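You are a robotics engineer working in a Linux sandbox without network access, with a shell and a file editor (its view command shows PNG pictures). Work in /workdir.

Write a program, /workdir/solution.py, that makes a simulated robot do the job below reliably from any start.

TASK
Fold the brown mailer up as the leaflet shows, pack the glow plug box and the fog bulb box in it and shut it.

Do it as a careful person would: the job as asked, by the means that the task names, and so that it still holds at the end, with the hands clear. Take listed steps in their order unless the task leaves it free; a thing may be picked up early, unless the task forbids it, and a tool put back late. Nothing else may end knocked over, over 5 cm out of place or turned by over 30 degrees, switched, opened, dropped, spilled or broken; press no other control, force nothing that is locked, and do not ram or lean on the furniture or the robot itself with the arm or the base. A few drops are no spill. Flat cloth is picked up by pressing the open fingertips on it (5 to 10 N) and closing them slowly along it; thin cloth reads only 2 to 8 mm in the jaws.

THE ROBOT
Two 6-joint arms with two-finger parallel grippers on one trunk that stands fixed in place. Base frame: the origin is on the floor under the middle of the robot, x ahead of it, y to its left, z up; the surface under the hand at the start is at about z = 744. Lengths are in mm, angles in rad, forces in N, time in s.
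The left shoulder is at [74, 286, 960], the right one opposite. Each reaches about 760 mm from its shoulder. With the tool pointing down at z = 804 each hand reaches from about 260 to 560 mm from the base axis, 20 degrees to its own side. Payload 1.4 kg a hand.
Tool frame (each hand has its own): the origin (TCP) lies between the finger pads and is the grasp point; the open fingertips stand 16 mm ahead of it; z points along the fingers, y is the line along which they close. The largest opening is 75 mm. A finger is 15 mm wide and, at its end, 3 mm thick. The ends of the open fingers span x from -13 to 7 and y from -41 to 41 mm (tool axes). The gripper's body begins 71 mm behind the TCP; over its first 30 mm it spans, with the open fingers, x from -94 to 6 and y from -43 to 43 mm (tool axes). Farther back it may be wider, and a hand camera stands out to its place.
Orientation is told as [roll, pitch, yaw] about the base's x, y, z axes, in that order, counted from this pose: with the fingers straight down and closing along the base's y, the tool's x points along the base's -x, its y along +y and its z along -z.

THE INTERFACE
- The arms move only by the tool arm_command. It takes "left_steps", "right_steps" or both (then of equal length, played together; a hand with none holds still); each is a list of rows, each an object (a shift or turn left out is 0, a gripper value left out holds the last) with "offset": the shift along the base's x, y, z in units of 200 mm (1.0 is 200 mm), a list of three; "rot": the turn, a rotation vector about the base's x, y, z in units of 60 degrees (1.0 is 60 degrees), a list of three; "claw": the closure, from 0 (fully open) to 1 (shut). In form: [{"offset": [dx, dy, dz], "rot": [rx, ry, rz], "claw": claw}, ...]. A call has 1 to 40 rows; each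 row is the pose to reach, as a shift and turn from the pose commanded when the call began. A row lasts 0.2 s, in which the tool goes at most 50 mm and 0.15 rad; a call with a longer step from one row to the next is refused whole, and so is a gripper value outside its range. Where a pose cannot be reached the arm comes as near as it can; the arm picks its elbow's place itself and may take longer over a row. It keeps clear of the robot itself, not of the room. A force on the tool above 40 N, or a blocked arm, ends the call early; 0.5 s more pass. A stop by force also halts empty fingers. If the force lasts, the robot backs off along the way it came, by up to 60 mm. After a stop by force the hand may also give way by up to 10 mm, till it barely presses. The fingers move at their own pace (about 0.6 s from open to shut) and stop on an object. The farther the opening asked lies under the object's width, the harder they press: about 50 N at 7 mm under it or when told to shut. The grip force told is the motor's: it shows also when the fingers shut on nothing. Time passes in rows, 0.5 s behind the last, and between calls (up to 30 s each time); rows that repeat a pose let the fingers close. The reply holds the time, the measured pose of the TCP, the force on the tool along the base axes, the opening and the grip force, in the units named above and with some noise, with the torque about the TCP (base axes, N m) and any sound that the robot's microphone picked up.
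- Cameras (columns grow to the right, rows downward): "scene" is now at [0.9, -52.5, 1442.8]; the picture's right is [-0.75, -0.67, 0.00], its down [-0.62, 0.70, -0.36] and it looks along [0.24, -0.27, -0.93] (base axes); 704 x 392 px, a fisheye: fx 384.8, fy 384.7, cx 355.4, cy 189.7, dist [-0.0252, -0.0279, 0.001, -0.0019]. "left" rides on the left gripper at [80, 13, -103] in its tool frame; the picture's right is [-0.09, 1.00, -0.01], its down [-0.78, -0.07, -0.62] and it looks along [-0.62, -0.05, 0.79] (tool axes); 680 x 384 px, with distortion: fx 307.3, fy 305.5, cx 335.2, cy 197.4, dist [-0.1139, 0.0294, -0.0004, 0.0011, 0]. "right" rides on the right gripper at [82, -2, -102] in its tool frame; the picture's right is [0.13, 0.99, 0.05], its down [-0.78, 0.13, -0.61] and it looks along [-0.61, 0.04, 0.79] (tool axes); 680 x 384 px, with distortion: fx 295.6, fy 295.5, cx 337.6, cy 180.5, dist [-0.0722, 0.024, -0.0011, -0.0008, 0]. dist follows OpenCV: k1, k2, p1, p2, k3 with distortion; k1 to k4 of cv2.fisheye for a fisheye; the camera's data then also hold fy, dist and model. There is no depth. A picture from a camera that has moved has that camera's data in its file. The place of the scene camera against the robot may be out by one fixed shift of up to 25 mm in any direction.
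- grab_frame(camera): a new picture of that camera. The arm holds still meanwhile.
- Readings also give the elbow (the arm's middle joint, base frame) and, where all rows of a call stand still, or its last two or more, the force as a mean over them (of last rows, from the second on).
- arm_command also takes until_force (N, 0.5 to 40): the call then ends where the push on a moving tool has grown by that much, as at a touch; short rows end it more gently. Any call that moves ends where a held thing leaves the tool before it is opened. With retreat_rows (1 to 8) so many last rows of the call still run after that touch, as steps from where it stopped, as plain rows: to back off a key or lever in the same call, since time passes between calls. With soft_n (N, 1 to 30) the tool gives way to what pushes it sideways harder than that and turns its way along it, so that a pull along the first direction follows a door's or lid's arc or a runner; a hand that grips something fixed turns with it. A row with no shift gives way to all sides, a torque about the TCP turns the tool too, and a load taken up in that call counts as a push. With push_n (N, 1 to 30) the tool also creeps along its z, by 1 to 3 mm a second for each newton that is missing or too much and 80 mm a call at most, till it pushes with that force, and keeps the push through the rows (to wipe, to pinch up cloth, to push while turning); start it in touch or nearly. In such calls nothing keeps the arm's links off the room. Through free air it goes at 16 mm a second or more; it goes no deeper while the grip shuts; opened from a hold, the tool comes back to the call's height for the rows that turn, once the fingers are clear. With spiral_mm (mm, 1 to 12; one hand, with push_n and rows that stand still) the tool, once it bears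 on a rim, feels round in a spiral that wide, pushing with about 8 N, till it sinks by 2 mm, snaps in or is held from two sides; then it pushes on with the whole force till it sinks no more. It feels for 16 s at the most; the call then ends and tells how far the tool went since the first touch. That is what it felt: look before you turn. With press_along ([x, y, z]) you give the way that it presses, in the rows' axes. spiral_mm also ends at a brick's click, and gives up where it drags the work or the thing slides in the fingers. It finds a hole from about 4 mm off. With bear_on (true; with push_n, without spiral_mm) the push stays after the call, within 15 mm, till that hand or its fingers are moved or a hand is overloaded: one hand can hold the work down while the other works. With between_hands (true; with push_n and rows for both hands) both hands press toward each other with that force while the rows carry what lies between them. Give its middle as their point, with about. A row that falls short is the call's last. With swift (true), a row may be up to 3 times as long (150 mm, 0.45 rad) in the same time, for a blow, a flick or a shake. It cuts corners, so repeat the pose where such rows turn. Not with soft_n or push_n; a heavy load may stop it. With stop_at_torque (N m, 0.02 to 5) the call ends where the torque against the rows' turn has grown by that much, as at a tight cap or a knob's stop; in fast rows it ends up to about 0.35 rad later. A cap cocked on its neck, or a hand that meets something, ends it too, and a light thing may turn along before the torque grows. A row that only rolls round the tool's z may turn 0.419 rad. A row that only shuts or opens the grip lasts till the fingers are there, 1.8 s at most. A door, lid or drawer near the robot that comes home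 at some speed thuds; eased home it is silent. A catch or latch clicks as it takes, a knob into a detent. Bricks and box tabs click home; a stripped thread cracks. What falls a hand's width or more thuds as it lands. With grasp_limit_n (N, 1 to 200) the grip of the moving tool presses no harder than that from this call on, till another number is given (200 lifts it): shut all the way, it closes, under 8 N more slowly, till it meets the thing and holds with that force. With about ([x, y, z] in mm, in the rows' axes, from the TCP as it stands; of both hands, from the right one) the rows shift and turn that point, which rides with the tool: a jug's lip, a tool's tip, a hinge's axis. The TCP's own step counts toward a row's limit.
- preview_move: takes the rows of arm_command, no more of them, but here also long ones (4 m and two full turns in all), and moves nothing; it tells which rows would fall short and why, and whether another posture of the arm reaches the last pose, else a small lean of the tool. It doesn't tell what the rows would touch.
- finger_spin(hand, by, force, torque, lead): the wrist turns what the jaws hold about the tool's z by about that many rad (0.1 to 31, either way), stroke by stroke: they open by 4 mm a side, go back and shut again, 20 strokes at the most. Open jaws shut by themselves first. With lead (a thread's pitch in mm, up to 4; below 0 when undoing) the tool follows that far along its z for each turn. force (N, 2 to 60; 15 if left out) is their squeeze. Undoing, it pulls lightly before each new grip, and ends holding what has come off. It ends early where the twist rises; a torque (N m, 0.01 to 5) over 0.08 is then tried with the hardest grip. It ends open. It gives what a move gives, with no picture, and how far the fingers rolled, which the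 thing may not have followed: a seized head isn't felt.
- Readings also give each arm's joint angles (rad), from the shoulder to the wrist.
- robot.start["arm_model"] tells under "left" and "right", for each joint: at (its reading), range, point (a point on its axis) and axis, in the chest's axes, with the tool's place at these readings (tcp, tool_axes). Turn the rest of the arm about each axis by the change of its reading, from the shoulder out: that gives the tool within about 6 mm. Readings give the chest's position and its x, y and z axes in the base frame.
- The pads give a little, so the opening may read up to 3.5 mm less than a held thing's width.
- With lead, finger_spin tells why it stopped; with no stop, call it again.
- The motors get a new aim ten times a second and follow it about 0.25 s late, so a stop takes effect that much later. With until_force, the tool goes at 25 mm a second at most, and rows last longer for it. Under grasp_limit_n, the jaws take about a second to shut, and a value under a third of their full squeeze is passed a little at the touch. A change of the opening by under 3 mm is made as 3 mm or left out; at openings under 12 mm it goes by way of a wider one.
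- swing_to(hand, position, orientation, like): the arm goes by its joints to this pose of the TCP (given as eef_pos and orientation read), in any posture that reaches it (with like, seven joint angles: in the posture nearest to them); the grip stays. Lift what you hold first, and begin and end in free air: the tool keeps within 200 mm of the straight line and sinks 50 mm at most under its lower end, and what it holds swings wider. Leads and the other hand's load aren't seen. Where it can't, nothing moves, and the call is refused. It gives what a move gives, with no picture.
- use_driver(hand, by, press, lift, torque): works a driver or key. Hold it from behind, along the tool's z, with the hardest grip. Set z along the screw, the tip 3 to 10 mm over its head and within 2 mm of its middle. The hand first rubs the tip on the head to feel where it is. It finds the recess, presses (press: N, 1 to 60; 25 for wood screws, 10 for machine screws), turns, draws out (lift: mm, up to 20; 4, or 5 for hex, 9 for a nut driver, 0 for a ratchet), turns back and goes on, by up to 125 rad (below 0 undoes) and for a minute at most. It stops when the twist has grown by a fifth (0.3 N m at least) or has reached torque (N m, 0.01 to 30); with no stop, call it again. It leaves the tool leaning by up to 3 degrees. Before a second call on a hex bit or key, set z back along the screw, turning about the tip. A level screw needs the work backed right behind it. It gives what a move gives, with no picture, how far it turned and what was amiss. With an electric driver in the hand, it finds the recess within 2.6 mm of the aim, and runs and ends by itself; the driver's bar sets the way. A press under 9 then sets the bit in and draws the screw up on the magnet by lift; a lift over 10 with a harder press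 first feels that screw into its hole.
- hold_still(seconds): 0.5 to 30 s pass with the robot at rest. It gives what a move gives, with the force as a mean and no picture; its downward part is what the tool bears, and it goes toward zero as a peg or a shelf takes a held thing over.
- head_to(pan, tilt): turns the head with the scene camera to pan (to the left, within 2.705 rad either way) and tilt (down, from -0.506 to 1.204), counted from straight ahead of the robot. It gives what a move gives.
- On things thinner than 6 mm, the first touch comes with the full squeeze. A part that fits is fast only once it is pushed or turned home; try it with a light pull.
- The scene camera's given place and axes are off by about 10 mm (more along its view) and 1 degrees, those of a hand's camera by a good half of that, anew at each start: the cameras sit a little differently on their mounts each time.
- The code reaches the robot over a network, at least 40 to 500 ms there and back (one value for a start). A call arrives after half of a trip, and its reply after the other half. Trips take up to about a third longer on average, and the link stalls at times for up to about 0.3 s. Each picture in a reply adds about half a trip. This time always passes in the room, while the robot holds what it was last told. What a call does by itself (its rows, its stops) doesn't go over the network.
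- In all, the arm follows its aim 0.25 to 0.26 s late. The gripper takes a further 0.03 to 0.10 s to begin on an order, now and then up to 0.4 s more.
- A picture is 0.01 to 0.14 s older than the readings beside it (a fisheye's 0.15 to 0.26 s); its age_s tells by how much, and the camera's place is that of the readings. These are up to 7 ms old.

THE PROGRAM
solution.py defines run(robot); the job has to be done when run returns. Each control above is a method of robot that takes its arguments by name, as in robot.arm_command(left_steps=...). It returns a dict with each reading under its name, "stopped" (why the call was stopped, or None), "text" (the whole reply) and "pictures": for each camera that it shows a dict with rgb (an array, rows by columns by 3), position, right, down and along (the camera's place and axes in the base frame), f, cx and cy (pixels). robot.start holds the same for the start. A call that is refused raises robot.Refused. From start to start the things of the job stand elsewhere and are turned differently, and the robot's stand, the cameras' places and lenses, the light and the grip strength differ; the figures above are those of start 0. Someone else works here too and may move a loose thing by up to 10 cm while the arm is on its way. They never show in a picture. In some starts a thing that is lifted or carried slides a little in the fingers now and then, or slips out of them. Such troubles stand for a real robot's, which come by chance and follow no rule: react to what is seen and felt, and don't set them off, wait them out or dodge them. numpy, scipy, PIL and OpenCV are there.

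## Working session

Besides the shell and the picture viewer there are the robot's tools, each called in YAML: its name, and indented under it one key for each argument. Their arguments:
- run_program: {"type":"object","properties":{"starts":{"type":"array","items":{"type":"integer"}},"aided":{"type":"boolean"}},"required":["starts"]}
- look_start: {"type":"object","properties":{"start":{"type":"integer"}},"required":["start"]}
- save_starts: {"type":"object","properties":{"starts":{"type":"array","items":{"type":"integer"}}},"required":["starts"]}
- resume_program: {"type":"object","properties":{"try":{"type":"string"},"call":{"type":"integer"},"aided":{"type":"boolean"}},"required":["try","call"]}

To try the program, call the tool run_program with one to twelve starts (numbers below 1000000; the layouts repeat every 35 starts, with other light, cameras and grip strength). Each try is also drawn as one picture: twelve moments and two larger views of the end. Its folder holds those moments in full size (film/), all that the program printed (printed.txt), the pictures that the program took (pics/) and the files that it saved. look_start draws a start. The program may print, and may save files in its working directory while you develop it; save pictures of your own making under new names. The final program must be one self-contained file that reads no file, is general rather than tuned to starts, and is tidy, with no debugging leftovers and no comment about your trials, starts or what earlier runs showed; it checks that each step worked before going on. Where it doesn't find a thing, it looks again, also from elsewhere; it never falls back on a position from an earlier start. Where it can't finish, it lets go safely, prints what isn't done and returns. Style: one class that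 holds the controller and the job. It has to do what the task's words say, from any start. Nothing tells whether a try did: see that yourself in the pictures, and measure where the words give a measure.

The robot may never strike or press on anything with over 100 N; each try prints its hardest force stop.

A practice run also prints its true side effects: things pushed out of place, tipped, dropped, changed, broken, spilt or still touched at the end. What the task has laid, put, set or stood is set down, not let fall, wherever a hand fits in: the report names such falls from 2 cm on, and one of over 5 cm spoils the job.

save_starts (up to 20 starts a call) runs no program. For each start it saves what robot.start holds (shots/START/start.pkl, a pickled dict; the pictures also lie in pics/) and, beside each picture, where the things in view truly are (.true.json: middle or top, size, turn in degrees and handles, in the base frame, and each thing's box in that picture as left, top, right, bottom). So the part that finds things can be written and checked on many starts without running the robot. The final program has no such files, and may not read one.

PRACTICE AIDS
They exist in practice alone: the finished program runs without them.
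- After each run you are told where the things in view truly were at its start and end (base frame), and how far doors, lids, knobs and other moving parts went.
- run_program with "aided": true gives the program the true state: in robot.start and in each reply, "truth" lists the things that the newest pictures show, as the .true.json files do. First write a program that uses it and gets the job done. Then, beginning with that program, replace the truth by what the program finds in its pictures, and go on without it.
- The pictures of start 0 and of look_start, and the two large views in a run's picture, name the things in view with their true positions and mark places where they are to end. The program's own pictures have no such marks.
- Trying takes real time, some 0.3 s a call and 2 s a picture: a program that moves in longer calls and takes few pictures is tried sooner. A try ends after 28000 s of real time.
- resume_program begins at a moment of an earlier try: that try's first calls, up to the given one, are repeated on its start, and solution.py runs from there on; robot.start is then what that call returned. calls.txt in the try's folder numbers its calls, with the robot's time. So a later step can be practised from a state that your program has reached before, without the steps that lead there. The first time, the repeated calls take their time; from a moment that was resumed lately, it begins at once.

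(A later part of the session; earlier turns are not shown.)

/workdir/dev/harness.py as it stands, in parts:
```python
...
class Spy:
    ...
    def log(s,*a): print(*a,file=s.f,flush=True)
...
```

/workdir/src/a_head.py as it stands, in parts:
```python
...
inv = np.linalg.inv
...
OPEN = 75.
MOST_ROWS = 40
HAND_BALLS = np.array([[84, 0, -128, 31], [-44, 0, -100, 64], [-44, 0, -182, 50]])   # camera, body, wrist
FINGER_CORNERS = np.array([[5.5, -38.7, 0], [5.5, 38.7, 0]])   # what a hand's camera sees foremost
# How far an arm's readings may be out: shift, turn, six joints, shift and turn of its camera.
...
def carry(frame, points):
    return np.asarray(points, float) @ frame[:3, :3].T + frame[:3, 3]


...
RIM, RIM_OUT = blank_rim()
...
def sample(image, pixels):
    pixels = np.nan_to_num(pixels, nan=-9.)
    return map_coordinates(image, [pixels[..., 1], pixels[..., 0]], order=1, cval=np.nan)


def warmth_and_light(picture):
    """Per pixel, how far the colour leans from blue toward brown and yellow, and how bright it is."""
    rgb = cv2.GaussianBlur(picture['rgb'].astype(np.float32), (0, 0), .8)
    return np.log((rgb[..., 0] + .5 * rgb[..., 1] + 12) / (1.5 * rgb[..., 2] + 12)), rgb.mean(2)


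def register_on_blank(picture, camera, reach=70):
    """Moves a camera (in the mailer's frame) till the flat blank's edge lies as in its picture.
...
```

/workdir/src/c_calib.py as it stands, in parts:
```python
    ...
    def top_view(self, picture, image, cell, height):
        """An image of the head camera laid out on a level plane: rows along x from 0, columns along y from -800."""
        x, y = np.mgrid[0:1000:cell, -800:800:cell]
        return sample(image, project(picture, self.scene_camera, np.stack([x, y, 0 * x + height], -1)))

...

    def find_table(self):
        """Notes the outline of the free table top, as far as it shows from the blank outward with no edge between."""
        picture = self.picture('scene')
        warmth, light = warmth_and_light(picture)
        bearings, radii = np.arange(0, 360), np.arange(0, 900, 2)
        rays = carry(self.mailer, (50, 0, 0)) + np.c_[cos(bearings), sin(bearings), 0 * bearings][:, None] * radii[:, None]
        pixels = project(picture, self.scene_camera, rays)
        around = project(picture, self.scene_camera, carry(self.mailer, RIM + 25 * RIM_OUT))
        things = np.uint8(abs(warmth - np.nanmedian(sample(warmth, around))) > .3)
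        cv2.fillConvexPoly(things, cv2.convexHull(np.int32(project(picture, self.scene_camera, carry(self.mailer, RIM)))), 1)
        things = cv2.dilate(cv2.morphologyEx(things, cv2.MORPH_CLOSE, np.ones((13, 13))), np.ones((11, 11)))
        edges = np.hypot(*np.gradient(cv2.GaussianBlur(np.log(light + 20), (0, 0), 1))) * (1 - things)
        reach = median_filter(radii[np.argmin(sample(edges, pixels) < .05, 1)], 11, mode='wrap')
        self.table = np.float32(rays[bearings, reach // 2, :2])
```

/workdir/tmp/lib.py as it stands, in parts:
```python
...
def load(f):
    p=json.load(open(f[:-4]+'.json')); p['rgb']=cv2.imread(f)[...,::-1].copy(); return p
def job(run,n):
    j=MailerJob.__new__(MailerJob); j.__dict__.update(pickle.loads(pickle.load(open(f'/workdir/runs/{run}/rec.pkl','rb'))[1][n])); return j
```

```bash
cd /workdir && cat src/f_pack.py src/g_lid.py dev/harness.py dev/build.py tmp/show.sh tmp/lib.py; ls tmp dev
```

```text
    # -------------------------------------------------------------------------------------- boxes
    def find_box(self, kind, camera='scene'):
        """Looks for a box that lies flat, notes its pose and size, and tells whether it showed whole."""
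        picture, eye, level, fits = self.picture(camera), self.eye(camera), self.mailer[2, 3], []
        for patch in colour_patches(picture, BOX_HUE[kind]):
            x, y, _ = on_level(picture, eye, (patch.min(0) + patch.max(0)) / 2, level + 14)
            if 120 < x < 800 and abs(y) < 750:
                fits += [fit_box(picture, eye, patch, flat_pose(x, y, level, yaw), BOX_SIZE[kind], (30, 30, .3, .003, .003, 1, .06))
                         for yaw in (0, 60, 120)]
        fits = [fit for fit in fits if abs(fit[1][0] / BOX_SIZE[kind][0] - 1) < .16 and fit[2] < (1.6 if camera == 'scene' else 4)]
        if fits:
            self.boxes[kind] = min(fits, key=lambda fit: fit[2])[:2]
        return bool(fits)

    def by_box(self, hand, box, pitch, opening=0., height=7., along=3.):
        """A hand's station astride a box with this pose in the room."""
        box = inv(self.mailer) @ box
        return self.station(hand, carry(box, (along, 0, height)), box[:3, :3] @ aim(0, pitch, 0), opening)

    def handier_end(self, hand, box, pitch):
        """The box's pose turned end for end if that suits the hand better, and the room that its joints have then."""
        ends = [box, box @ flat_pose(0, 0, 0, 180)]
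        rooms = [min(self.as_read(hand, inv(self.mailer) @ tip)[1], (beam_room(tip) - 20) / 100)
                 for tip in (end @ pose((3, 0, 10), aim(0, pitch, 0)) for end in ends)]
        return ends[np.argmax(rooms)], max(rooms)

    def holds(self, hand, kind):
        return abs(self.reading[hand + '_gripper_width'] + 1 - self.boxes[kind][1][1]) < 7

    def take_box(self, hand, kind, pitch):
        """Has a close look at a box, picks it up gently and tells whether it is in the jaws."""
        seen = self.handier_end(hand, self.boxes[kind][0], pitch)[0]
        self.move({hand: [self.by_box(hand, seen, 0, OPEN, 80, -25)]}, rest=1)
        if not self.find_box(kind, hand):
            return False
        box, room = self.handier_end(hand, self.boxes[kind][0], pitch)
        if room < 0 or abs(yaw_of(inv(seen) @ box)) > 40:
            return False
        self.move({hand: [self.by_box(hand, box, pitch, OPEN, height) for height in (50, 7)]}, pace=20)
        self.move({hand: [self.by_box(hand, box, pitch)]}, rest=2, grasp_limit_n=BOX_GRIP)
        self.move({hand: [self.by_box(hand, box, pitch, height=22)]}, pace=15)
        return self.holds(hand, kind)

    def box_in_hand(self, hand, kind, pitch):
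        """The held box's pose in the hand's frame, as the hand's camera sees it."""
        guess = inv(pose((3, 0, 7 + 8 * sin(pitch)), aim(0, pitch, 0), (-1.5, 0, 0)))
        picture, eye = self.picture(hand), inv(self.mailer @ self.where(hand)) @ self.eye(hand)
        fits = [fit_box(picture, eye, patch, guess, self.boxes[kind][1], (10, 1, 3, .02, .1, .02, .005))
                for patch in colour_patches(picture, BOX_HUE[kind])]
        log('in hand',[(to_vector(inv(guess)@f[0])*[1,1,1,57,57,57],f[2]) for f in fits])
        return min([(guess, None, 6)] + fits, key=lambda fit: fit[2])[0]

    def put_in(self, hand, kind, pitch, yaw, *places):
        """Sets the held box down on the mailer's floor, slides it to a last place and lets go."""
        axes = pitched(aim(yaw, pitch, yaw), 4 * abs(sin(yaw)))
        self.move({hand: [pose((0, 0, 70)) @ self.goal(hand), self.sided(hand, (-20, 230, 90), aim(0, pitch, 0))]})
        foot = self.box_in_hand(hand, kind, pitch)[:3, 3]
        self.look()
        if not self.holds(hand, kind):
            return False

        def over(place, height):
            return pose((*place, CARD + height), axes, foot)

        self.move({hand: [over((-25, 190 * SIDE[hand]), 78), over(places[0], 72)]})
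        self.move({hand: [over(places[0], height) for height in (35, 8, 3)] + [over(places[-1], height) for height in (3, -2)]}, pace=10)
        held = self.holds(hand, kind)
        self.move({hand: [(self.where(hand), self.reading[hand + '_gripper_width'] + 7)]}, rest=1)
        self.move({hand: [pose(by) @ self.goal(hand) for by in ((0, 0, 30), (0, 0, 75))]}, pace=15)
        self.withdraw(hand)
        return held

    # ---------------------------------------------------------------------------------------- lid
    def by_lid(self, hand, point, tilt, opening=0., finger=0, force=(0, 0, 0), swing=(0, 0, 0), panel='lid'):
        """A hand's station astride the plane of the lid or of a part of it, with point and force as on the flat blank."""
        card = panel_poses({**self.folds, 'left wing': self.folds.get(hand + ' wing', 0)})[panel.replace('right', 'left')]
        place = carry(card, np.add(point, (0, 0, CARD / 2)))
        axes = card[:3, :3] @ turn(np.radians(swing)) @ pitched(aim(-90, tilt, -90), -90)
        return self.sided(hand, place, axes, opening, finger, card[:3, :3] @ force, lowest=False)

    def grip_lid(self, hand):
        self.move({hand: [self.by_lid(hand, (190, 165, 0), 52, 50), self.by_lid(hand, LID_GRIP, 72, 50)]})
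        self.move({hand: [self.by_lid(hand, LID_GRIP, 72, opening) for opening in (50, 35, 20, 0, 0)]})

    def turn_lid(self, hands, spot, *angles):
        """Takes the lid through angles with the hands that hold it, and bears the mailer down on the table."""
        ways, press = {hand: [] for hand in hands}, 15 / len(hands)
        for angle in angles:
            self.folds['lid'] = angle
            for hand in hands:
                ways[hand].append(self.by_lid(hand, spot, 70, force=(-press * cos(angle), 0, press * sin(angle))))
        self.move(ways, pace=12, grasp_limit_n=200)

    def twist(self, hand, panel):
        """Starts the crease of a wing or the flap by turning it in the jaws, which doesn't push the mailer about."""
        spot, end = (245, 62, 0) if panel == 'flap' else (168, 108, 0), 70

        def at(angle, opening=0., out=0.):
            self.folds[panel] = angle
            return self.by_lid(hand, np.add(spot, (out / 3, out, 0)), 66, opening, panel=panel)

        start = self.folds.get(panel, 0)
        self.move({hand: [at(start, 44, out) for out in (60, 0)]})
        self.move({hand: [at(start, opening) for opening in (44, 20, 0, 0)]})
        self.move({hand: [at(angle) for angle in np.linspace(start, end, 8)]}, pace=20)
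        self.move({hand: [at(angle) for angle in np.linspace(end, .45 * end, 5)]}, pace=10)
        self.move({hand: [at(.45 * end, 30, out) for out in (0, 0, 50)]}, pace=25)

    def over_crease(self, hand, panel, angle, radius, push=0., gap=0.):
        """A hand's station with its near finger on a wing or the flap, and its far finger behind the lid."""
        off = gap + np.interp(angle, (0, 90, 180), (5, 4, 1.5))
        out, inward = radius * cos(angle) + off * sin(angle), radius * sin(angle) - off * cos(angle)
        opening = max(0, inward + np.interp(angle, (110, 150, 180), (16, 6, -2)))
        along, across = -push * sin(angle) * (angle < 150), push * max(cos(angle - 10), 0)
        if panel == 'flap':
            return self.by_lid(hand, (220 + out, 0, inward), 38, opening, -1, (along, 0, across))
        return self.by_lid(hand, (WING_GRIP[0], 86.7 + out, inward), 68, opening, -1, (0, along, across))

    def crease(self, hand, panel):
        """Folds a wing or the flap flat onto the lid, and tells whether both are in the jaws."""
        push, start = 4 if panel == 'flap' else 2.5, self.folds[panel]
        self.move({hand: [self.over_crease(hand, panel, start, radius, gap=20) for radius in (65, 32)]})
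        self.move({hand: [self.over_crease(hand, panel, angle, 31, push) for angle in np.linspace(start, 110, 8)]}, pace=8)
        self.move({hand: [self.over_crease(hand, panel, angle, 29, push) for angle in range(120, 181, 10)]},
                  pace=10, rest=3, grasp_limit_n=15)
        self.folds[panel] = 172
        return self.reading[hand + '_gripper_width'] > 4.5

    def ease(self, panels):
        """Lets wings or the flap spring back slowly, and leaves."""
        self.move({hand: [self.over_crease(hand, panel, angle, 25) for angle in range(160, 59, -10)]
                   + [self.over_crease(hand, panel, 60, 25, gap=40)] for hand, panel in panels.items()}, pace=10, grasp_limit_n=200)
        self.folds.update({panel: 88 for panel in panels.values()})
        self.move({hand: [self.by_lid(hand, (265 if panel == 'flap' else 180, 165, -5), 48)]
                   for hand, panel in panels.items()})

    def on_lid(self, rise, push=0., off=0., pull=0.):
        """The right hand's station with shut fingers on the outside of the lid, which rises at an angle from the level."""
        place = on_panel('lid', (172, -8, -off - 6 * sin(rise)), 90, 90 - rise)
        return self.station('right', place, aim(0, 36, 90), force=(-push * sin(rise) - pull, 0, -push * cos(rise)))

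    def on_flap(self, rise, angle, push=0., off=0.):
        """The left hand's station with shut fingers on the outside of the flap, above the front wall."""
        x, _, z = on_panel('flap', (253, 0, -3 - off), 90, 90 - rise, angle)
        ahead = sin(angle - rise), 0, -cos(angle - rise)
        return self.station('left', (x, 6, max(z - 3, 62)), pitched(aim(-90, 34, -90), 38), force=push * np.array(ahead))

    def shut_lid(self):
        """One hand bends the flap in while the other presses the lid down, so the mailer is caught between them."""
        start, flap = 90 - self.folds['lid'], self.folds['flap']
        self.move({'left': [pose((0, y, 0)) @ self.on_flap(start, flap, off=22)[0] for y in (150, 0)],
                   'right': [pose((0, y, 0)) @ self.on_lid(start, off=22)[0] for y in (-150, 0)]})
        for steps in (((start, flap, 0, 0), (start, 110, 1, 2), (start - 10, 120, 3, 3), (66, 120, 4, 3)),
                      ((56, 120, 4, 3), (46, 120, 4, 3), (36, 120, 4, 3)), ((28, 118, 4, 3), (22, 116, 4, 3), (17, 110, 4, 3))):
            self.move({'left': [self.on_flap(rise, angle, push) for rise, angle, _, push in steps],
                       'right': [self.on_lid(rise + 2, press) for rise, _, press, _ in steps]}, pace=7)
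            self.folds.update(lid=90 - steps[-1][0], flap=steps[-1][1])
            self.pics('l')
        self.move({'left': [pose(by) @ self.goal('left') for by in ((-30, 0, 6), (-50, 0, 25))],
                   'right': [self.on_lid(rise, 5) for rise in (15, 12)]}, pace=10)
        self.move({'right': [self.on_lid(rise, push) for rise, push in ((6, 5), (0, 5), (0, 12))]}, pace=6)


# ======================= development harness =======================
import pickle, base64, zlib, copy, traceback, time
np.set_printoptions(precision=1,suppress=True,linewidth=220)
SHORT={'front wall':'F','back wall':'B','lid':'L','tuck flap':'T'}
class Spy:
    def __init__(s,robot):
        s.r=robot; s.start=robot.start; s.Refused=robot.Refused; s.n=N0; s.f=open('log.txt','w'); s.T={}; s.rec=[]; s.states={}; s.job=None; s.fresh=[]; s.take(robot.start)
    def log(s,*a): print(*a,file=s.f,flush=True)
    def take(s,r):
        s.fresh=[]
        for t in r.get('truth',[]) or []:
            k=t['name'].replace('brown mailer','').strip() or 'M'; s.T[k]=t; s.fresh.append(k)
    def ang(s):
        o=''
        if 'M' in s.fresh:
            m=s.T['M']; d=carry(inv(s.job.mailer),m['centre'])-[0,0,1.5]; o='M(%.0f %.0f %.0f|%.0f/%d) '%(*d,(m['yaw']+90-yaw_of(s.job.mailer)+90)%180-90,m['tilt'])
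        return o+' '.join(SHORT.get(k,''.join(w[0] for w in k.split()))+'=%.0f'%s.T[k]['now'] for k in sorted(s.fresh) if abs(s.T[k].get('now',0))>1.5 and (SHOW is None or any(w in k for w in SHOW)))
    def save(s):
        if s.job is not None: s.states[s.n]=pickle.dumps({k:v for k,v in s.job.__dict__.items() if k not in('robot','reading')})
    def __getattr__(s,name):
        fn=getattr(s.r,name)
        def call(**kw):
            s.save(); r=fn(**kw); s.n+=1; s.take(r); j=s.job
            s.rec.append(dict({k:v for k,v in r.items() if k!='pictures'},n=s.n,call=name,cam=kw.get('camera')))
            if name=='arm_command':
                j.reading=r; o=[]
                for h in SIDE:
                    if h+'_steps' in kw:
                        st=kw[h+'_steps'][-1]; a=j.ordered[h]; R=turn(np.array(st['rot'])*np.radians(60))@a[:3,:3]
                        g=inv(j.mailer)@j.corrected(h,pose(a[:3,3]-16*a[:3,2]+200*np.array(st['offset']),R,(0,0,-16)),j.arm_error[h])
                        o.append('%s(%.0f %.0f %.0f) e(%.1f %.1f %.1f) F(%.0f %.0f %.0f) w%.0f'%(h[0],*g[:3,3],*(j.where(h)-g)[:3,3],*r[h+'_wrist_force'],r[h+'_gripper_width']))
                ex=[l[:150] for l in r['text'].split('\n') if not l.startswith(('left_','right_','chest','head','time_s','left joints','right joints','taken','stops so far'))]
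                s.log(s.n,*o,s.ang(),*(['!!']+ex if ex else []))
            return r
        return call
def run(robot):
    spy=Spy(robot)
    if STATE:
        j=Dev.__new__(Dev); j.__dict__.update(pickle.loads(zlib.decompress(base64.b85decode(STATE)))); j.robot=spy; j.reading=robot.start
    else: j=Dev(spy)
    spy.job=j
    global log; log=spy.log
    try: j.main()
    except Exception: spy.log(traceback.format_exc()[-900:])
    finally:
        spy.save(); spy.log('t=',j.reading.get('time_s')); pickle.dump((spy.rec,spy.states),open('rec.pkl','wb'))
SHOW=None
def true_mailer(s):
    T=s.robot.T; piv={'front wall':-56.5,'back wall':56.5,'left outer wall':98j,'right outer wall':-98j}
    a=[complex(*T['M']['centre'][:2])]; b=[0]; th=[]
    for k in piv:
        if k in s.robot.fresh: a.append(complex(*T[k]['pivot'][:2])); b.append(piv[k]); th.append(complex(*T[k]['axis'][:2])*1j/piv[k]*abs(piv[k]))
    if not th: y=yaw_of(s.mailer); return flat_pose(*T['M']['centre'][:2],0,y+(T['M']['yaw']+180-y)%180-90)
    a=np.array(a);b=np.array(b); t=np.angle(((a-a.mean())*np.conj(b-b.mean())).sum()/1e4+np.mean(th)); c=a.mean()-b.mean()*np.exp(1j*t)
    return flat_pose(c.real,c.imag,0,np.degrees(t))
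def sync(s):
    if not hasattr(s,'t2w'): s.t2w=s.mailer@inv(true_mailer(s))
    s.mailer=s.t2w@true_mailer(s)
def pics(s,*c):
    for k in c: s.picture({'s':'scene','l':'left','r':'right'}[k])
MailerJob.sync=sync; MailerJob.pics=pics

LONG={k:{'front':'front wall','back':'back wall','flap':'tuck flap'}.get(k,k.replace('outer','outer wall').replace('inner','inner wall').replace('top','wall top').replace('wing','lid wing')) for k in PANELS}
def true_look(s,*a,**k):
    s.picture('scene'); s.sync()
    for k,v in LONG.items():
        if v in s.robot.fresh: s.folds[k]=s.robot.T[v]['now']
    return True
if not hasattr(MailerJob,'look'): MailerJob.look=true_look
MailerJob.clicks=0

def tbox(s):
    for k in BOX_HUE:
        if k in s.robot.fresh:
            t=s.robot.T[k]; w=s.t2w@flat_pose(*t['centre'][:2],0,t['yaw']); b=inv(s.mailer)@w
            log('  true',k[:4],b[:2,3],'yaw %.0f'%yaw_of(b),t['size'],t['tilt'],t['foot_top_z'],*(['est err',(s.boxes[k][0]-w)[:2,3],'%.1f'%((yaw_of(inv(w)@s.boxes[k][0])+90)%180-90),s.boxes[k][1]] if k in s.boxes else []))
MailerJob.tbox=tbox
# build.py exp.py [try call]  -> solution.py with harness
import sys,glob,pickle,zlib,base64
src=''.join(open(f).read() for f in sorted(glob.glob('/workdir/src/[a-y]_*.py')))
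st,n0='',0
if len(sys.argv)>2:
    n0=int(sys.argv[3]); st=base64.b85encode(zlib.compress(pickle.load(open(f'/workdir/runs/{sys.argv[2]}/rec.pkl','rb'))[1][n0])).decode()
open('/workdir/solution.py','w').write(src+open('/workdir/dev/harness.py').read()+f'STATE={st!r}\nN0={n0}\n'+open(sys.argv[1]).read())
import py_compile; py_compile.compile('/workdir/solution.py',doraise=True)
# show.sh npics [cols scale]
cd /workdir; D=$(ls -dt runs/* | head -1); echo $D; cut -c1-230 $D/log.txt; [ "${1:-0}" -gt 0 ] && python3 tmp/mos.py tmp/a.png ${2:-2} ${3:-1} $(ls $D/pics/*.png | tail -n $1); tail -3 $D/printed.txt
import glob,json,pickle
exec(''.join(open(f).read() for f in sorted(glob.glob('/workdir/src/[a-y]_*.py'))))
np.set_printoptions(precision=1,suppress=True,linewidth=220)
def load(f):
    p=json.load(open(f[:-4]+'.json')); p['rgb']=cv2.imread(f)[...,::-1].copy(); return p
def job(run,n):
    j=MailerJob.__new__(MailerJob); j.__dict__.update(pickle.loads(pickle.load(open(f'/workdir/runs/{run}/rec.pkl','rb'))[1][n])); return j
dev:
base0.py
base1.py
build.py
dry.py
flat.py
geo.py
harness.py
kin.py
kin2.py
rk.py

tmp:
a.png
b.png
bx.py
col.py
e.py
e028.py
e029.py
e031.py
e033.py
e051.py
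e068.py
e_fold_old.py
f_7_10_left.png
f_7_11_right.png
f_7_13_left.png
f_7_14_right.png
f_7_16_left.png
f_7_17_right.png
f_7_19_left.png
f_7_20_right.png
f_7_22_left.png
f_7_23_right.png
f_7_25_left.png
f_7_26_right.png
f_7_28_left.png
f_7_29_right.png
f_7_31_left.png
f_7_32_right.png
f_7_34_left.png
f_7_35_right.png
f_7_37_left.png
f_7_38_right.png
f_7_3_scene.png
f_7_40_left.png
f_7_41_right.png
f_7_43_left.png
f_7_44_right.png
f_7_4_left.png
f_7_5_right.png
f_7_7_left.png
f_7_8_right.png
f_9_10_left.png
f_9_11_right.png
f_9_13_left.png
f_9_14_right.png
f_9_16_left.png
f_9_17_right.png
f_9_19_left.png
f_9_20_right.png
f_9_22_left.png
f_9_23_right.png
f_9_25_left.png
f_9_26_right.png
f_9_28_left.png
f_9_29_right.png
f_9_31_left.png
f_9_32_right.png
f_9_34_left.png
f_9_35_right.png
f_9_37_left.png
f_9_38_right.png
f_9_3_scene.png
f_9_40_left.png
f_9_41_right.png
f_9_43_left.png
f_9_44_right.png
f_9_4_left.png
f_9_5_right.png
f_9_7_left.png
f_9_8_right.png
fits.pkl
j.py
last.sh
lib.py
mos.py
ortho.npy
ortho.py
rect.py
rk.py
sheet0.png
sheet1.png
sheet2.png
show.sh
stat.py
survey.py
t.py
t1.py
t2.py
t3.py
t4.py
tips.py
top.py
```

```bash
cd /workdir && cat tmp/survey.py tmp/t4.py dev/dry.py; python3 tmp/survey.py | cut -c1-150 | head -40; cat tmp/e068.py; ls runs | tail -30 | tr '\n' ' '
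```

```text
import pickle, json, numpy as np, cv2
ims=[]
for s in range(35):
    d=pickle.load(open(f'shots/{s}/start.pkl','rb'))
    T={}
    for c in ['scene','left','right']:
        for t in json.load(open(f'shots/{s}/pics/000_{c}.true.json'))['things']: T[t['name']]=t
    m=T.get('brown mailer')
    bw=T.get('brown mailer back wall'); fw=T.get('brown mailer front wall')
    if bw: v=np.array(bw['centre'])-m['centre']
    elif fw: v=np.array(m['centre'])-fw['centre']
    else: v=[np.nan,np.nan]; m=m or {'centre':None,'size':None}
    g=T.get('glow plug box',{}); f=T.get('fog bulb box',{})
    print(s,m['centre'],m['size'],'back dir %.0f'%np.degrees(np.arctan2(v[1],v[0])),'| G',g.get('centre'),g.get('size'),g.get('yaw'),'| F',f.get('centre'),f.get('size'),f.get('yaw'),[k for k in T if 'mailer' not in k and 'box' not in k], T.get('brown mailer inside',{}).get('size'))
    im=d['pictures']['scene']['rgb'][:,:,::-1].copy()
    cv2.putText(im,str(s),(10,40),0,1.3,(0,0,255),3)
    ims.append(cv2.resize(im,(528,294),interpolation=cv2.INTER_AREA))
ims.append(ims[0]*0)
for k in range(3):
    cv2.imwrite(f'tmp/sheet{k}.png',np.vstack([np.hstack(ims[k*12+r*3:k*12+r*3+3]) for r in range(4)]))
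exec(open('/workdir/tmp/lib.py').read())
ims=[]
for n in (1,5,11,13,14,20,22,27,32,34):
    j=job(f'069_start{n}',31 if n!=14 else 28); p=load(sorted(glob.glob(f'/workdir/runs/069_start{n}/pics/*scene.png'))[-1]); j.picture=lambda c:p
    if n==14: j.scene_camera=j.mailer@register_on_blank(p,inv(j.mailer)@j.scene_camera,25)[0]
    j.find_table()
    im=np.uint8(np.nan_to_num(np.stack([j.top_view(p,np.float32(p['rgb'][...,c]),4,j.mailer[2,3]) for c in (2,1,0)],-1))).copy()
    cv2.polylines(im,[np.int32((j.table[:,::-1]+[800,0])/4)],True,(0,0,255),1)
    for x in (300,400,500,600): cv2.circle(im,(200,x//4),2,(255,0,0),-1)
    for y in (-370,370): cv2.circle(im,(200+y//4,350//4),2,(255,0,0),-1)
    im=im[230:30:-1,370:30:-1].copy(); cv2.putText(im,str(n),(5,18),0,.6,(0,255,0),2); ims.append(im)
ims+=[ims[0]*0]*2
cv2.imwrite('/workdir/tmp/a.png',np.vstack([np.hstack(ims[i:i+4]) for i in (0,4,8)]))
# offline check: python3 dev/dry.py X yaw "folds-dict" "stmt; stmt"
import sys,glob; sys.path[:0]=['/workdir/dev']
exec(''.join(open(f).read() for f in sorted(glob.glob('/workdir/src/[a-y]_*.py'))))
from scipy.spatial import cKDTree
import traceback
def box(x,y,z,st=7): return np.stack(np.meshgrid(*[np.linspace(a,b,max(2,int(abs(b-a)/st)+1)) for a,b in(x,y,z)]),-1).reshape(-1,3)
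def cyl(c,r,z): return np.array([[c[0]+r*cos(a),c[1]+r*sin(a),k] for a in range(0,360,20) for k in np.arange(z[0],z[1],7)])
def parts(w,C={}):
    w=int(w/4)*4
    if w not in C:
        f=[]
        for z in np.arange(0,88,5):
            x0=np.interp(z,[0,20,40,60,75,82],[-10,-18,-32,-52,-75,-94]); t=np.interp(z,[0,20,40,60,80],[2.5,9,18,27,37])
            for sg in(1,-1): f.append(box((x0,7),(sg*w/2,sg*(w/2+t)),(-z,-z)))
        f=np.vstack(f)
        C[w]=dict(finger=f[f[:,2]<-44],body=box((-94,6),(-43,43),(-87,-117)),wrist=cyl((-44,0),30,(-215,-117)),cam=np.vstack([box((68,100),(-22,22),(-112,-145)),box((0,70),(-8,8),(-130,-150))]))
    return C[w]
J5=box((-25,90),(-30,30),(-28,100),10)
def world(h,T,w):
    d={k:carry(T,v) for k,v in parts(w).items()}; q=joints_for(h,T)[0]; W=T[:3,3]-T[:3,:3]@WRIST_TO_TIP
    d['j5']=carry(pose(W,turn([0,0,q[0]])@turn([0,q[1]+q[2]+q[3]-np.pi,0])),J5); return d
PP={}
for k,(_,_,_,o) in PANELS.items():
    g=box((o[:,0].min(),o[:,0].max()),(o[:,1].min(),o[:,1].max()),(1.5,1.5),5)[::2]; PP[k]=g[[cv2.pointPolygonTest(o.astype('f'),tuple(p[:2]),False)>=0 for p in g]]
class Dry(MailerJob):
    def __init__(s,X,yaw,folds):
        s.mailer=flat_pose(X,0,748,yaw); s.folds=dict(folds); s.arm_error={h:np.zeros(18) for h in SIDE}; s.opening={h:OPEN for h in SIDE}
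        s.ordered={h:pose((230,400*g,960),aim(30*g)) for h,g in SIDE.items()}; s.calls=[]
    def read_pose(s,h): return s.ordered[h]
    def station(s,h,p,a,o=0.,f=0,force=None,lowest=True): return MailerJob.station(s,h,p,a,o,f,force if FF else None,lowest)
    def look(s,*a,**k): return True
    pics=look
    def play(s,rows,options):
        fr=[f for f in traceback.extract_stack() if f.name not in('play','move','<genexpr>','shift')][-1]
        n=len(next(iter(rows.values()))); full={h:rows.get(h,[(s.ordered[h],s.opening[h])]*n) for h in SIDE}
        s.calls.append((fr.name,list(rows),full,dict(s.folds),s.mailer))
        for h,p in rows.items(): s.ordered[h],s.opening[h]=p[-1]
        s.clicks=2; s.reading={'text':'click','stopped':None,**{h+'_gripper_width':max(s.opening[h],2.) for h in SIDE}}
        return True
    def report(s):
        for i,(name,hands,rows,f0,M) in enumerate(s.calls):
            f1=s.calls[i+1][3] if i+1<len(s.calls) else s.folds; n=len(rows['left']); bad={}
            def note(key,v,lim,k):
                if v<lim and v<bad.get(key,(99,))[0]: bad[key]=(v,k)
            for k in sorted({*range(0,n,2),n-1}):
                for h in hands: note(h[0]+' room',100*joints_for(h,rows[h][k][0])[1],5,k)
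                if FF: continue
                W={h:world(h,*rows[h][k]) for h in SIDE}; u=(k+1)/n
                P=panel_poses({p:(1-u)*f0.get(p,0)+u*f1.get(p,0) for p in PANELS}); names=[p for p in PP for _ in PP[p]]
                tree=cKDTree(np.vstack([carry(M@P[p],PP[p]) for p in PP]))
                note('hands',cKDTree(np.vstack(list(W['left'].values()))).query(np.vstack(list(W['right'].values())),distance_upper_bound=40)[0].min(),28,k)
                for h in SIDE:
                    for part,pts in W[h].items():
                        d,j=tree.query(pts,distance_upper_bound=15)
                        if d.min()<15 and (part,names[j[d.argmin()]])!=('finger','front'): note(f'{h[0]}.{part}~{names[j[d.argmin()]]}',d.min(),10,k)
                        note(f'{h[0]}.{part}~beam',norm(np.maximum(0,np.maximum(pts-[156,360,920],[-100,-360,860]-pts)),axis=1).min(),30,k)
                        note(f'{h[0]}.{part}~table',pts[:,2].min()-748,12,k)
            if bad: print('FF'*FF,i,name,'; '.join(f'{k} {v:.0f}@{r}/{n}' for k,(v,r) in bad.items()))
if __name__=='__main__':
  for X in map(float,sys.argv[1].split(',')):
    print('X',X)
    for FF in (0,1):
        s=Dry(X,float(sys.argv[2]),eval(sys.argv[3])); exec(sys.argv[4]); s.report()
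0 [440.0, -80.0, 746.0] [196.0, 113.0, 3.0] back dir 46 | G [275.0, -486.0, 757.0] [93.0, 42.0, 25.0] -98.0 | F [416.0, 191.0, 758.0] [78.0, 40.0, 28.
1 [331.0, -201.0, 740.0] [196.0, 113.0, 3.0] back dir -118 | G [271.0, -552.0, 752.0] [104.0, 47.0, 28.0] -102.0 | F [442.0, 83.0, 753.0] [72.0, 36.0,
2 [477.0, 58.0, 750.0] [196.0, 113.0, 3.0] back dir nan | G [550.0, -215.0, 761.0] [103.0, 46.0, 25.0] -134.0 | F [429.0, 381.0, 761.0] [71.0, 36.0, 2
3 [441.0, -128.0, 742.0] [196.0, 113.0, 3.0] back dir -8 | G [361.0, 242.0, 752.0] [103.0, 47.0, 24.0] 27.0 | F [452.0, -389.0, 755.0] [78.0, 39.0, 30
4 [480.0, -11.0, 735.0] [196.0, 113.0, 3.0] back dir nan | G [597.0, 233.0, 747.0] [103.0, 46.0, 26.0] -138.0 | F [406.0, -289.0, 747.0] [71.0, 36.0, 
5 [391.0, -142.0, 748.0] [196.0, 113.0, 3.0] back dir -91 | G [214.0, -415.0, 759.0] [95.0, 43.0, 25.0] -144.0 | F [615.0, 74.0, 760.0] [70.0, 35.0, 2
6 [442.0, 80.0, 747.0] [196.0, 113.0, 3.0] back dir nan | G [469.0, -201.0, 758.0] [95.0, 43.0, 25.0] 140.0 | F [303.0, 317.0, 759.0] [71.0, 36.0, 26.
7 [391.0, -89.0, 747.0] [196.0, 113.0, 3.0] back dir 13 | G [381.0, 216.0, 758.0] [104.0, 47.0, 25.0] 24.0 | F [411.0, -465.0, 759.0] [74.0, 37.0, 27.
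8 [452.0, -93.0, 745.0] [196.0, 113.0, 3.0] back dir 52 | G [510.0, 354.0, 756.0] [104.0, 47.0, 24.0] -24.0 | F [373.0, -400.0, 757.0] [80.0, 41.0, 28
9 [363.0, 35.0, 742.0] [196.0, 113.0, 3.0] back dir 6 | G [418.0, -255.0, 753.0] [97.0, 44.0, 24.0] -132.0 | F [499.0, 424.0, 755.0] [72.0, 36.0, 28.0
10 [429.0, -73.0, 749.0] [196.0, 113.0, 3.0] back dir 0 | G [341.0, -331.0, 760.0] [99.0, 45.0, 24.0] 115.0 | F [407.0, 386.0, 761.0] [72.0, 37.0, 27.
11 [488.0, -73.0, 734.0] [196.0, 113.0, 3.0] back dir 114 | G [489.0, 276.0, 746.0] [107.0, 48.0, 28.0] 76.0 | F [549.0, -307.0, 746.0] [73.0, 37.0, 2
12 [364.0, 80.0, 749.0] [196.0, 113.0, 3.0] back dir 0 | G [472.0, 490.0, 761.0] [97.0, 44.0, 25.0] 23.0 | F [522.0, -243.0, 763.0] [76.0, 39.0, 30.0]
13 [372.0, 133.0, 740.0] [196.0, 113.0, 3.0] back dir -22 | G [412.0, 588.0, 751.0] [95.0, 43.0, 25.0] 84.0 | F [545.0, -161.0, 753.0] [69.0, 35.0, 30
14 [501.0, 24.0, 741.0] [196.0, 113.0, 3.0] back dir 101 | G [425.0, 344.0, 752.0] [103.0, 46.0, 26.0] 22.0 | F [317.0, -209.0, 753.0] [73.0, 37.0, 27
15 [483.0, -48.0, 734.0] [196.0, 113.0, 3.0] back dir 131 | G [474.0, 339.0, 746.0] [99.0, 44.0, 26.0] 42.0 | F [488.0, -274.0, 746.0] [76.0, 38.0, 26
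16 [426.0, -49.0, 737.0] [196.0, 113.0, 3.0] back dir -8 | G [521.0, 287.0, 750.0] [102.0, 46.0, 27.0] -20.0 | F [460.0, -373.0, 751.0] [78.0, 39.0, 3
17 [468.0, 93.0, 744.0] [196.0, 113.0, 3.0] back dir -27 | G [427.0, 344.0, 755.0] [95.0, 43.0, 26.0] -98.0 | F [669.0, -229.0, 756.0] [80.0, 41.0, 28
18 [415.0, 36.0, 742.0] [196.0, 113.0, 3.0] back dir -102 | G [532.0, -288.0, 754.0] [102.0, 46.0, 26.0] -128.0 | F [503.0, 293.0, 754.0] [77.0, 39.0,
19 [379.0, 104.0, 746.0] [196.0, 113.0, 3.0] back dir nan | G [560.0, 350.0, 758.0] [103.0, 47.0, 27.0] -36.0 | F [503.0, -117.0, 759.0] [70.0, 35.0, 
20 [431.0, 46.0, 736.0] [196.0, 113.0, 3.0] back dir 87 | G [312.0, -133.0, 748.0] [99.0, 45.0, 28.0] 84.0 | F [229.0, 276.0, 748.0] [79.0, 40.0, 28.0
21 [407.0, -47.0, 751.0] [196.0, 113.0, 3.0] back dir -132 | G [428.0, 212.0, 762.0] [97.0, 44.0, 24.0] -118.0 | F [461.0, -366.0, 764.0] [72.0, 36.0,
22 [457.0, 199.0, 734.0] [196.0, 113.0, 3.0] back dir -89 | G [381.0, 423.0, 746.0] [98.0, 44.0, 27.0] -67.0 | F [614.0, -132.0, 746.0] [78.0, 39.0, 2
23 [496.0, 146.0, 746.0] [196.0, 113.0, 3.0] back dir nan | G [424.0, 424.0, 757.0] [92.0, 42.0, 26.0] -119.0 | F [618.0, -119.0, 758.0] [76.0, 39.0, 
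24 [433.0, -140.0, 744.0] [196.0, 113.0, 3.0] back dir nan | G [579.0, 254.0, 757.0] [106.0, 48.0, 28.0] -174.0 | F [450.0, -390.0, 757.0] [77.0, 39.0
25 [363.0, 59.0, 735.0] [196.0, 113.0, 3.0] back dir 46 | G [365.0, 366.0, 747.0] [95.0, 43.0, 27.0] -4.0 | F [421.0, -236.0, 749.0] [79.0, 40.0, 30.0
26 [480.0, -37.0, 742.0] [196.0, 113.0, 3.0] back dir 68 | G [433.0, -273.0, 754.0] [93.0, 42.0, 27.0] 112.0 | F [493.0, 328.0, 754.0] [75.0, 38.0, 27
27 [409.0, -192.0, 739.0] [196.0, 113.0, 3.0] back dir -11 | G [550.0, 66.0, 750.0] [102.0, 46.0, 25.0] -171.0 | F [222.0, -417.0, 751.0] [73.0, 37.0,
28 [478.0, 106.0, 739.0] [196.0, 113.0, 3.0] back dir -107 | G [527.0, -344.0, 750.0] [106.0, 48.0, 24.0] -35.0 | F [350.0, 380.0, 751.0] [71.0, 36.0,
29 [410.0, -109.0, 742.0] [196.0, 113.0, 3.0] back dir 108 | G [415.0, 352.0, 754.0] [95.0, 43.0, 26.0] -29.0 | F [326.0, -336.0, 755.0] [75.0, 38.0, 
30 [382.0, 126.0, 735.0] [196.0, 113.0, 3.0] back dir -35 | G [318.0, 349.0, 748.0] [103.0, 46.0, 28.0] 107.0 | F [450.0, -249.0, 747.0] [72.0, 36.0, 
31 [496.0, -99.0, 740.0] [196.0, 113.0, 3.0] back dir nan | G [343.0, -334.0, 752.0] [100.0, 45.0, 27.0] 164.0 | F [550.0, 162.0, 752.0] [77.0, 39.0, 
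32 [285.0, 114.0, 748.0] [196.0, 113.0, 3.0] back dir 14 | G [276.0, 410.0, 759.0] [93.0, 42.0, 25.0] -169.0 | F [336.0, -245.0, 761.0] [72.0, 37.0, 3
33 [456.0, 67.0, 740.0] [196.0, 113.0, 3.0] back dir -83 | G [358.0, -353.0, 752.0] [101.0, 45.0, 27.0] -92.0 | F [316.0, 233.0, 751.0] [70.0, 35.0, 2
34 [430.0, -95.0, 744.0] [196.0, 113.0, 3.0] back dir nan | G [399.0, -393.0, 756.0] [104.0, 47.0, 26.0] 30.0 | F [671.0, 24.0, 757.0] [79.0, 40.0, 29
SHOW=['flap','lid','back wall']
class Dev(MailerJob):
    def main(s):
        s.folds.update(lid=0,back=90)
        s.grip_lid('right'); s.turn_lid(['right'],LID_GRIP,4)
        s.twist('left','flap'); s.crease('left','flap'); s.ease({'left':'flap'})
        s.twist('left','left wing')
        if not s.crease('left','left wing'): return
        s.turn_lid(['left'],WING_GRIP,4)
        s.move({'right':[s.by_lid('right',p,72,40) for p in (LID_GRIP,LID_GRIP,(170,165,0))]},pace=25)
        s.twist('right','right wing'); s.crease('right','right wing')
        s.turn_lid(SIDE,WING_GRIP,4); s.ease({h:h+' wing' for h in SIDE}); s.look(); s.tbox()
        s.shut_lid(); s.pics('l')
        s.move({'right':[s.on_lid(0,off=o) for o in (0,20,60)]},pace=8); s.pics('l'); s.park(); s.look()
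049_start10 050_start10 051_start10 052_start10 053_start10 054_start10 055_start10 056_start10 057_start10 058_start10 059_start10 060_start10 061_start10 062_start10 063_start10 064_start10 065_start10 066_start10 067_start10 068_start10 069_start1 069_start11 069_start13 069_start14 069_start20 069_start22 069_start27 069_start32 069_start34 069_start5 
```

```bash
cd /workdir && python3 tmp/survey.py | sed 's/.*\] -\?[0-9.]* \[/[/' | cut -c1-60 | sort | uniq -c | sort -rn | head -5; python3 - <<'E'
import re
s=open('/workdir/src/c_calib.py').read()
i=s.index('    def find_table')
s=s[:i]+'''    def find_table(self):
        """Notes the two parallel lines between which the table is free: its near edge and the leaflet's foot."""
        cell, picture = 2, self.picture('scene')
        warmth, light = (self.top_view(picture, image, cell, self.mailer[2, 3]) for image in warmth_and_light(picture))
        around = carry(self.mailer, RIM + 25 * RIM_OUT)[:, 1::-1] / cell + (800 / cell, 0)
        things = cv2.dilate(np.uint8(abs(warmth - np.nanmedian(sample(warmth, around))) > .2), np.ones((13, 13)))
        slope = abs(np.nan_to_num(gaussian_filter1d(np.log(light + 20), 1, 0, order=1)))
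        rows, columns = np.nonzero((slope > .02) & (slope == cv2.dilate(slope, np.ones((5, 1)))) & (things == 0))
        x, y = rows * cell, columns * cell - 800
        x, y = (part[(x > BEAM_SHADOW) & (abs(y) < 550)] for part in (x, y))
        leans = np.linspace(-.36, .36, 73)
        votes = np.array([np.convolve(np.histogram(x - lean * y, 500, (0, 500 * cell))[0], [1, 1, 1], 'same') for lean in leans])
        best = (votes[:, :200].max(1) + votes[:, 280:].max(1)).argmax()
        lines = cell * np.flatnonzero(votes[best] > 60)
        self.table = leans[best], max([0, *lines[lines < 400]]), min([900, *lines[lines > 560]])
        return x, y, votes[best]

'''
open('/workdir/src/c_calib.py','w').write(s)
s=open('/workdir/src/a_head.py').read()
s=s.replace("MOST_ROWS = 40\n","MOST_ROWS = 40\nBEAM_SHADOW = 225                         # nearer than this the robot hides the table from its head\n")
open('/workdir/src/a_head.py','w').write(s)
E
cat > tmp/t4.py <<'E'
exec(open('/workdir/tmp/lib.py').read())
ims=[]
for n in (1,5,11,13,14,20,22,27,32,34):
    j=job(f'069_start{n}',31 if n!=14 else 28); p=load(sorted(glob.glob(f'/workdir/runs/069_start{n}/pics/*scene.png'))[-1]); j.picture=lambda c:p
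    if n==14: j.scene_camera=j.mailer@register_on_blank(p,inv(j.mailer)@j.scene_camera,25)[0]
    x,y,v=j.find_table(); l,a,b=j.table; print(n,'%.2f'%l,a,b,b-a,v[a//2-3:a//2+3].max() if a else v[:200].max(),v[b//2:b//2+4].max(),v[a//2+8:b//2-5].max())
    im=np.uint8(np.nan_to_num(np.stack([j.top_view(p,np.float32(p['rgb'][...,c]),4,j.mailer[2,3]) for c in (2,1,0)],-1))).copy()
    im[x//4,(y+800)//4]=(0,255,0)
    for d in (a,b): cv2.line(im,(0,int((d-800*l)/4)),(400,int((d+800*l)/4)),(0,0,255),1)
    im=im[230:30:-1,370:30:-1].copy(); cv2.putText(im,str(n),(5,18),0,.6,(0,255,0),2); ims.append(im)
ims+=[ims[0]*0]*2
cv2.imwrite('/workdir/tmp/a.png',np.vstack([np.hstack(ims[i:i+4]) for i in (0,4,8)]))
E
python3 tmp/t4.py
```

```text
     35 [] [152.0, 86.0]
1 0.26 222 692 470 245 90 52
5 0.25 244 706 462 261 107 42
11 0.07 286 754 468 438 210 27
13 -0.13 230 900 670 241 21 55
14 -0.04 240 702 462 435 76 40
20 -0.16 190 652 462 156 64 33
22 -0.26 318 784 466 353 80 41
27 0.24 248 696 448 271 63 26
32 -0.24 194 652 458 165 206 51
34 0.24 334 766 432 342 69 17
```

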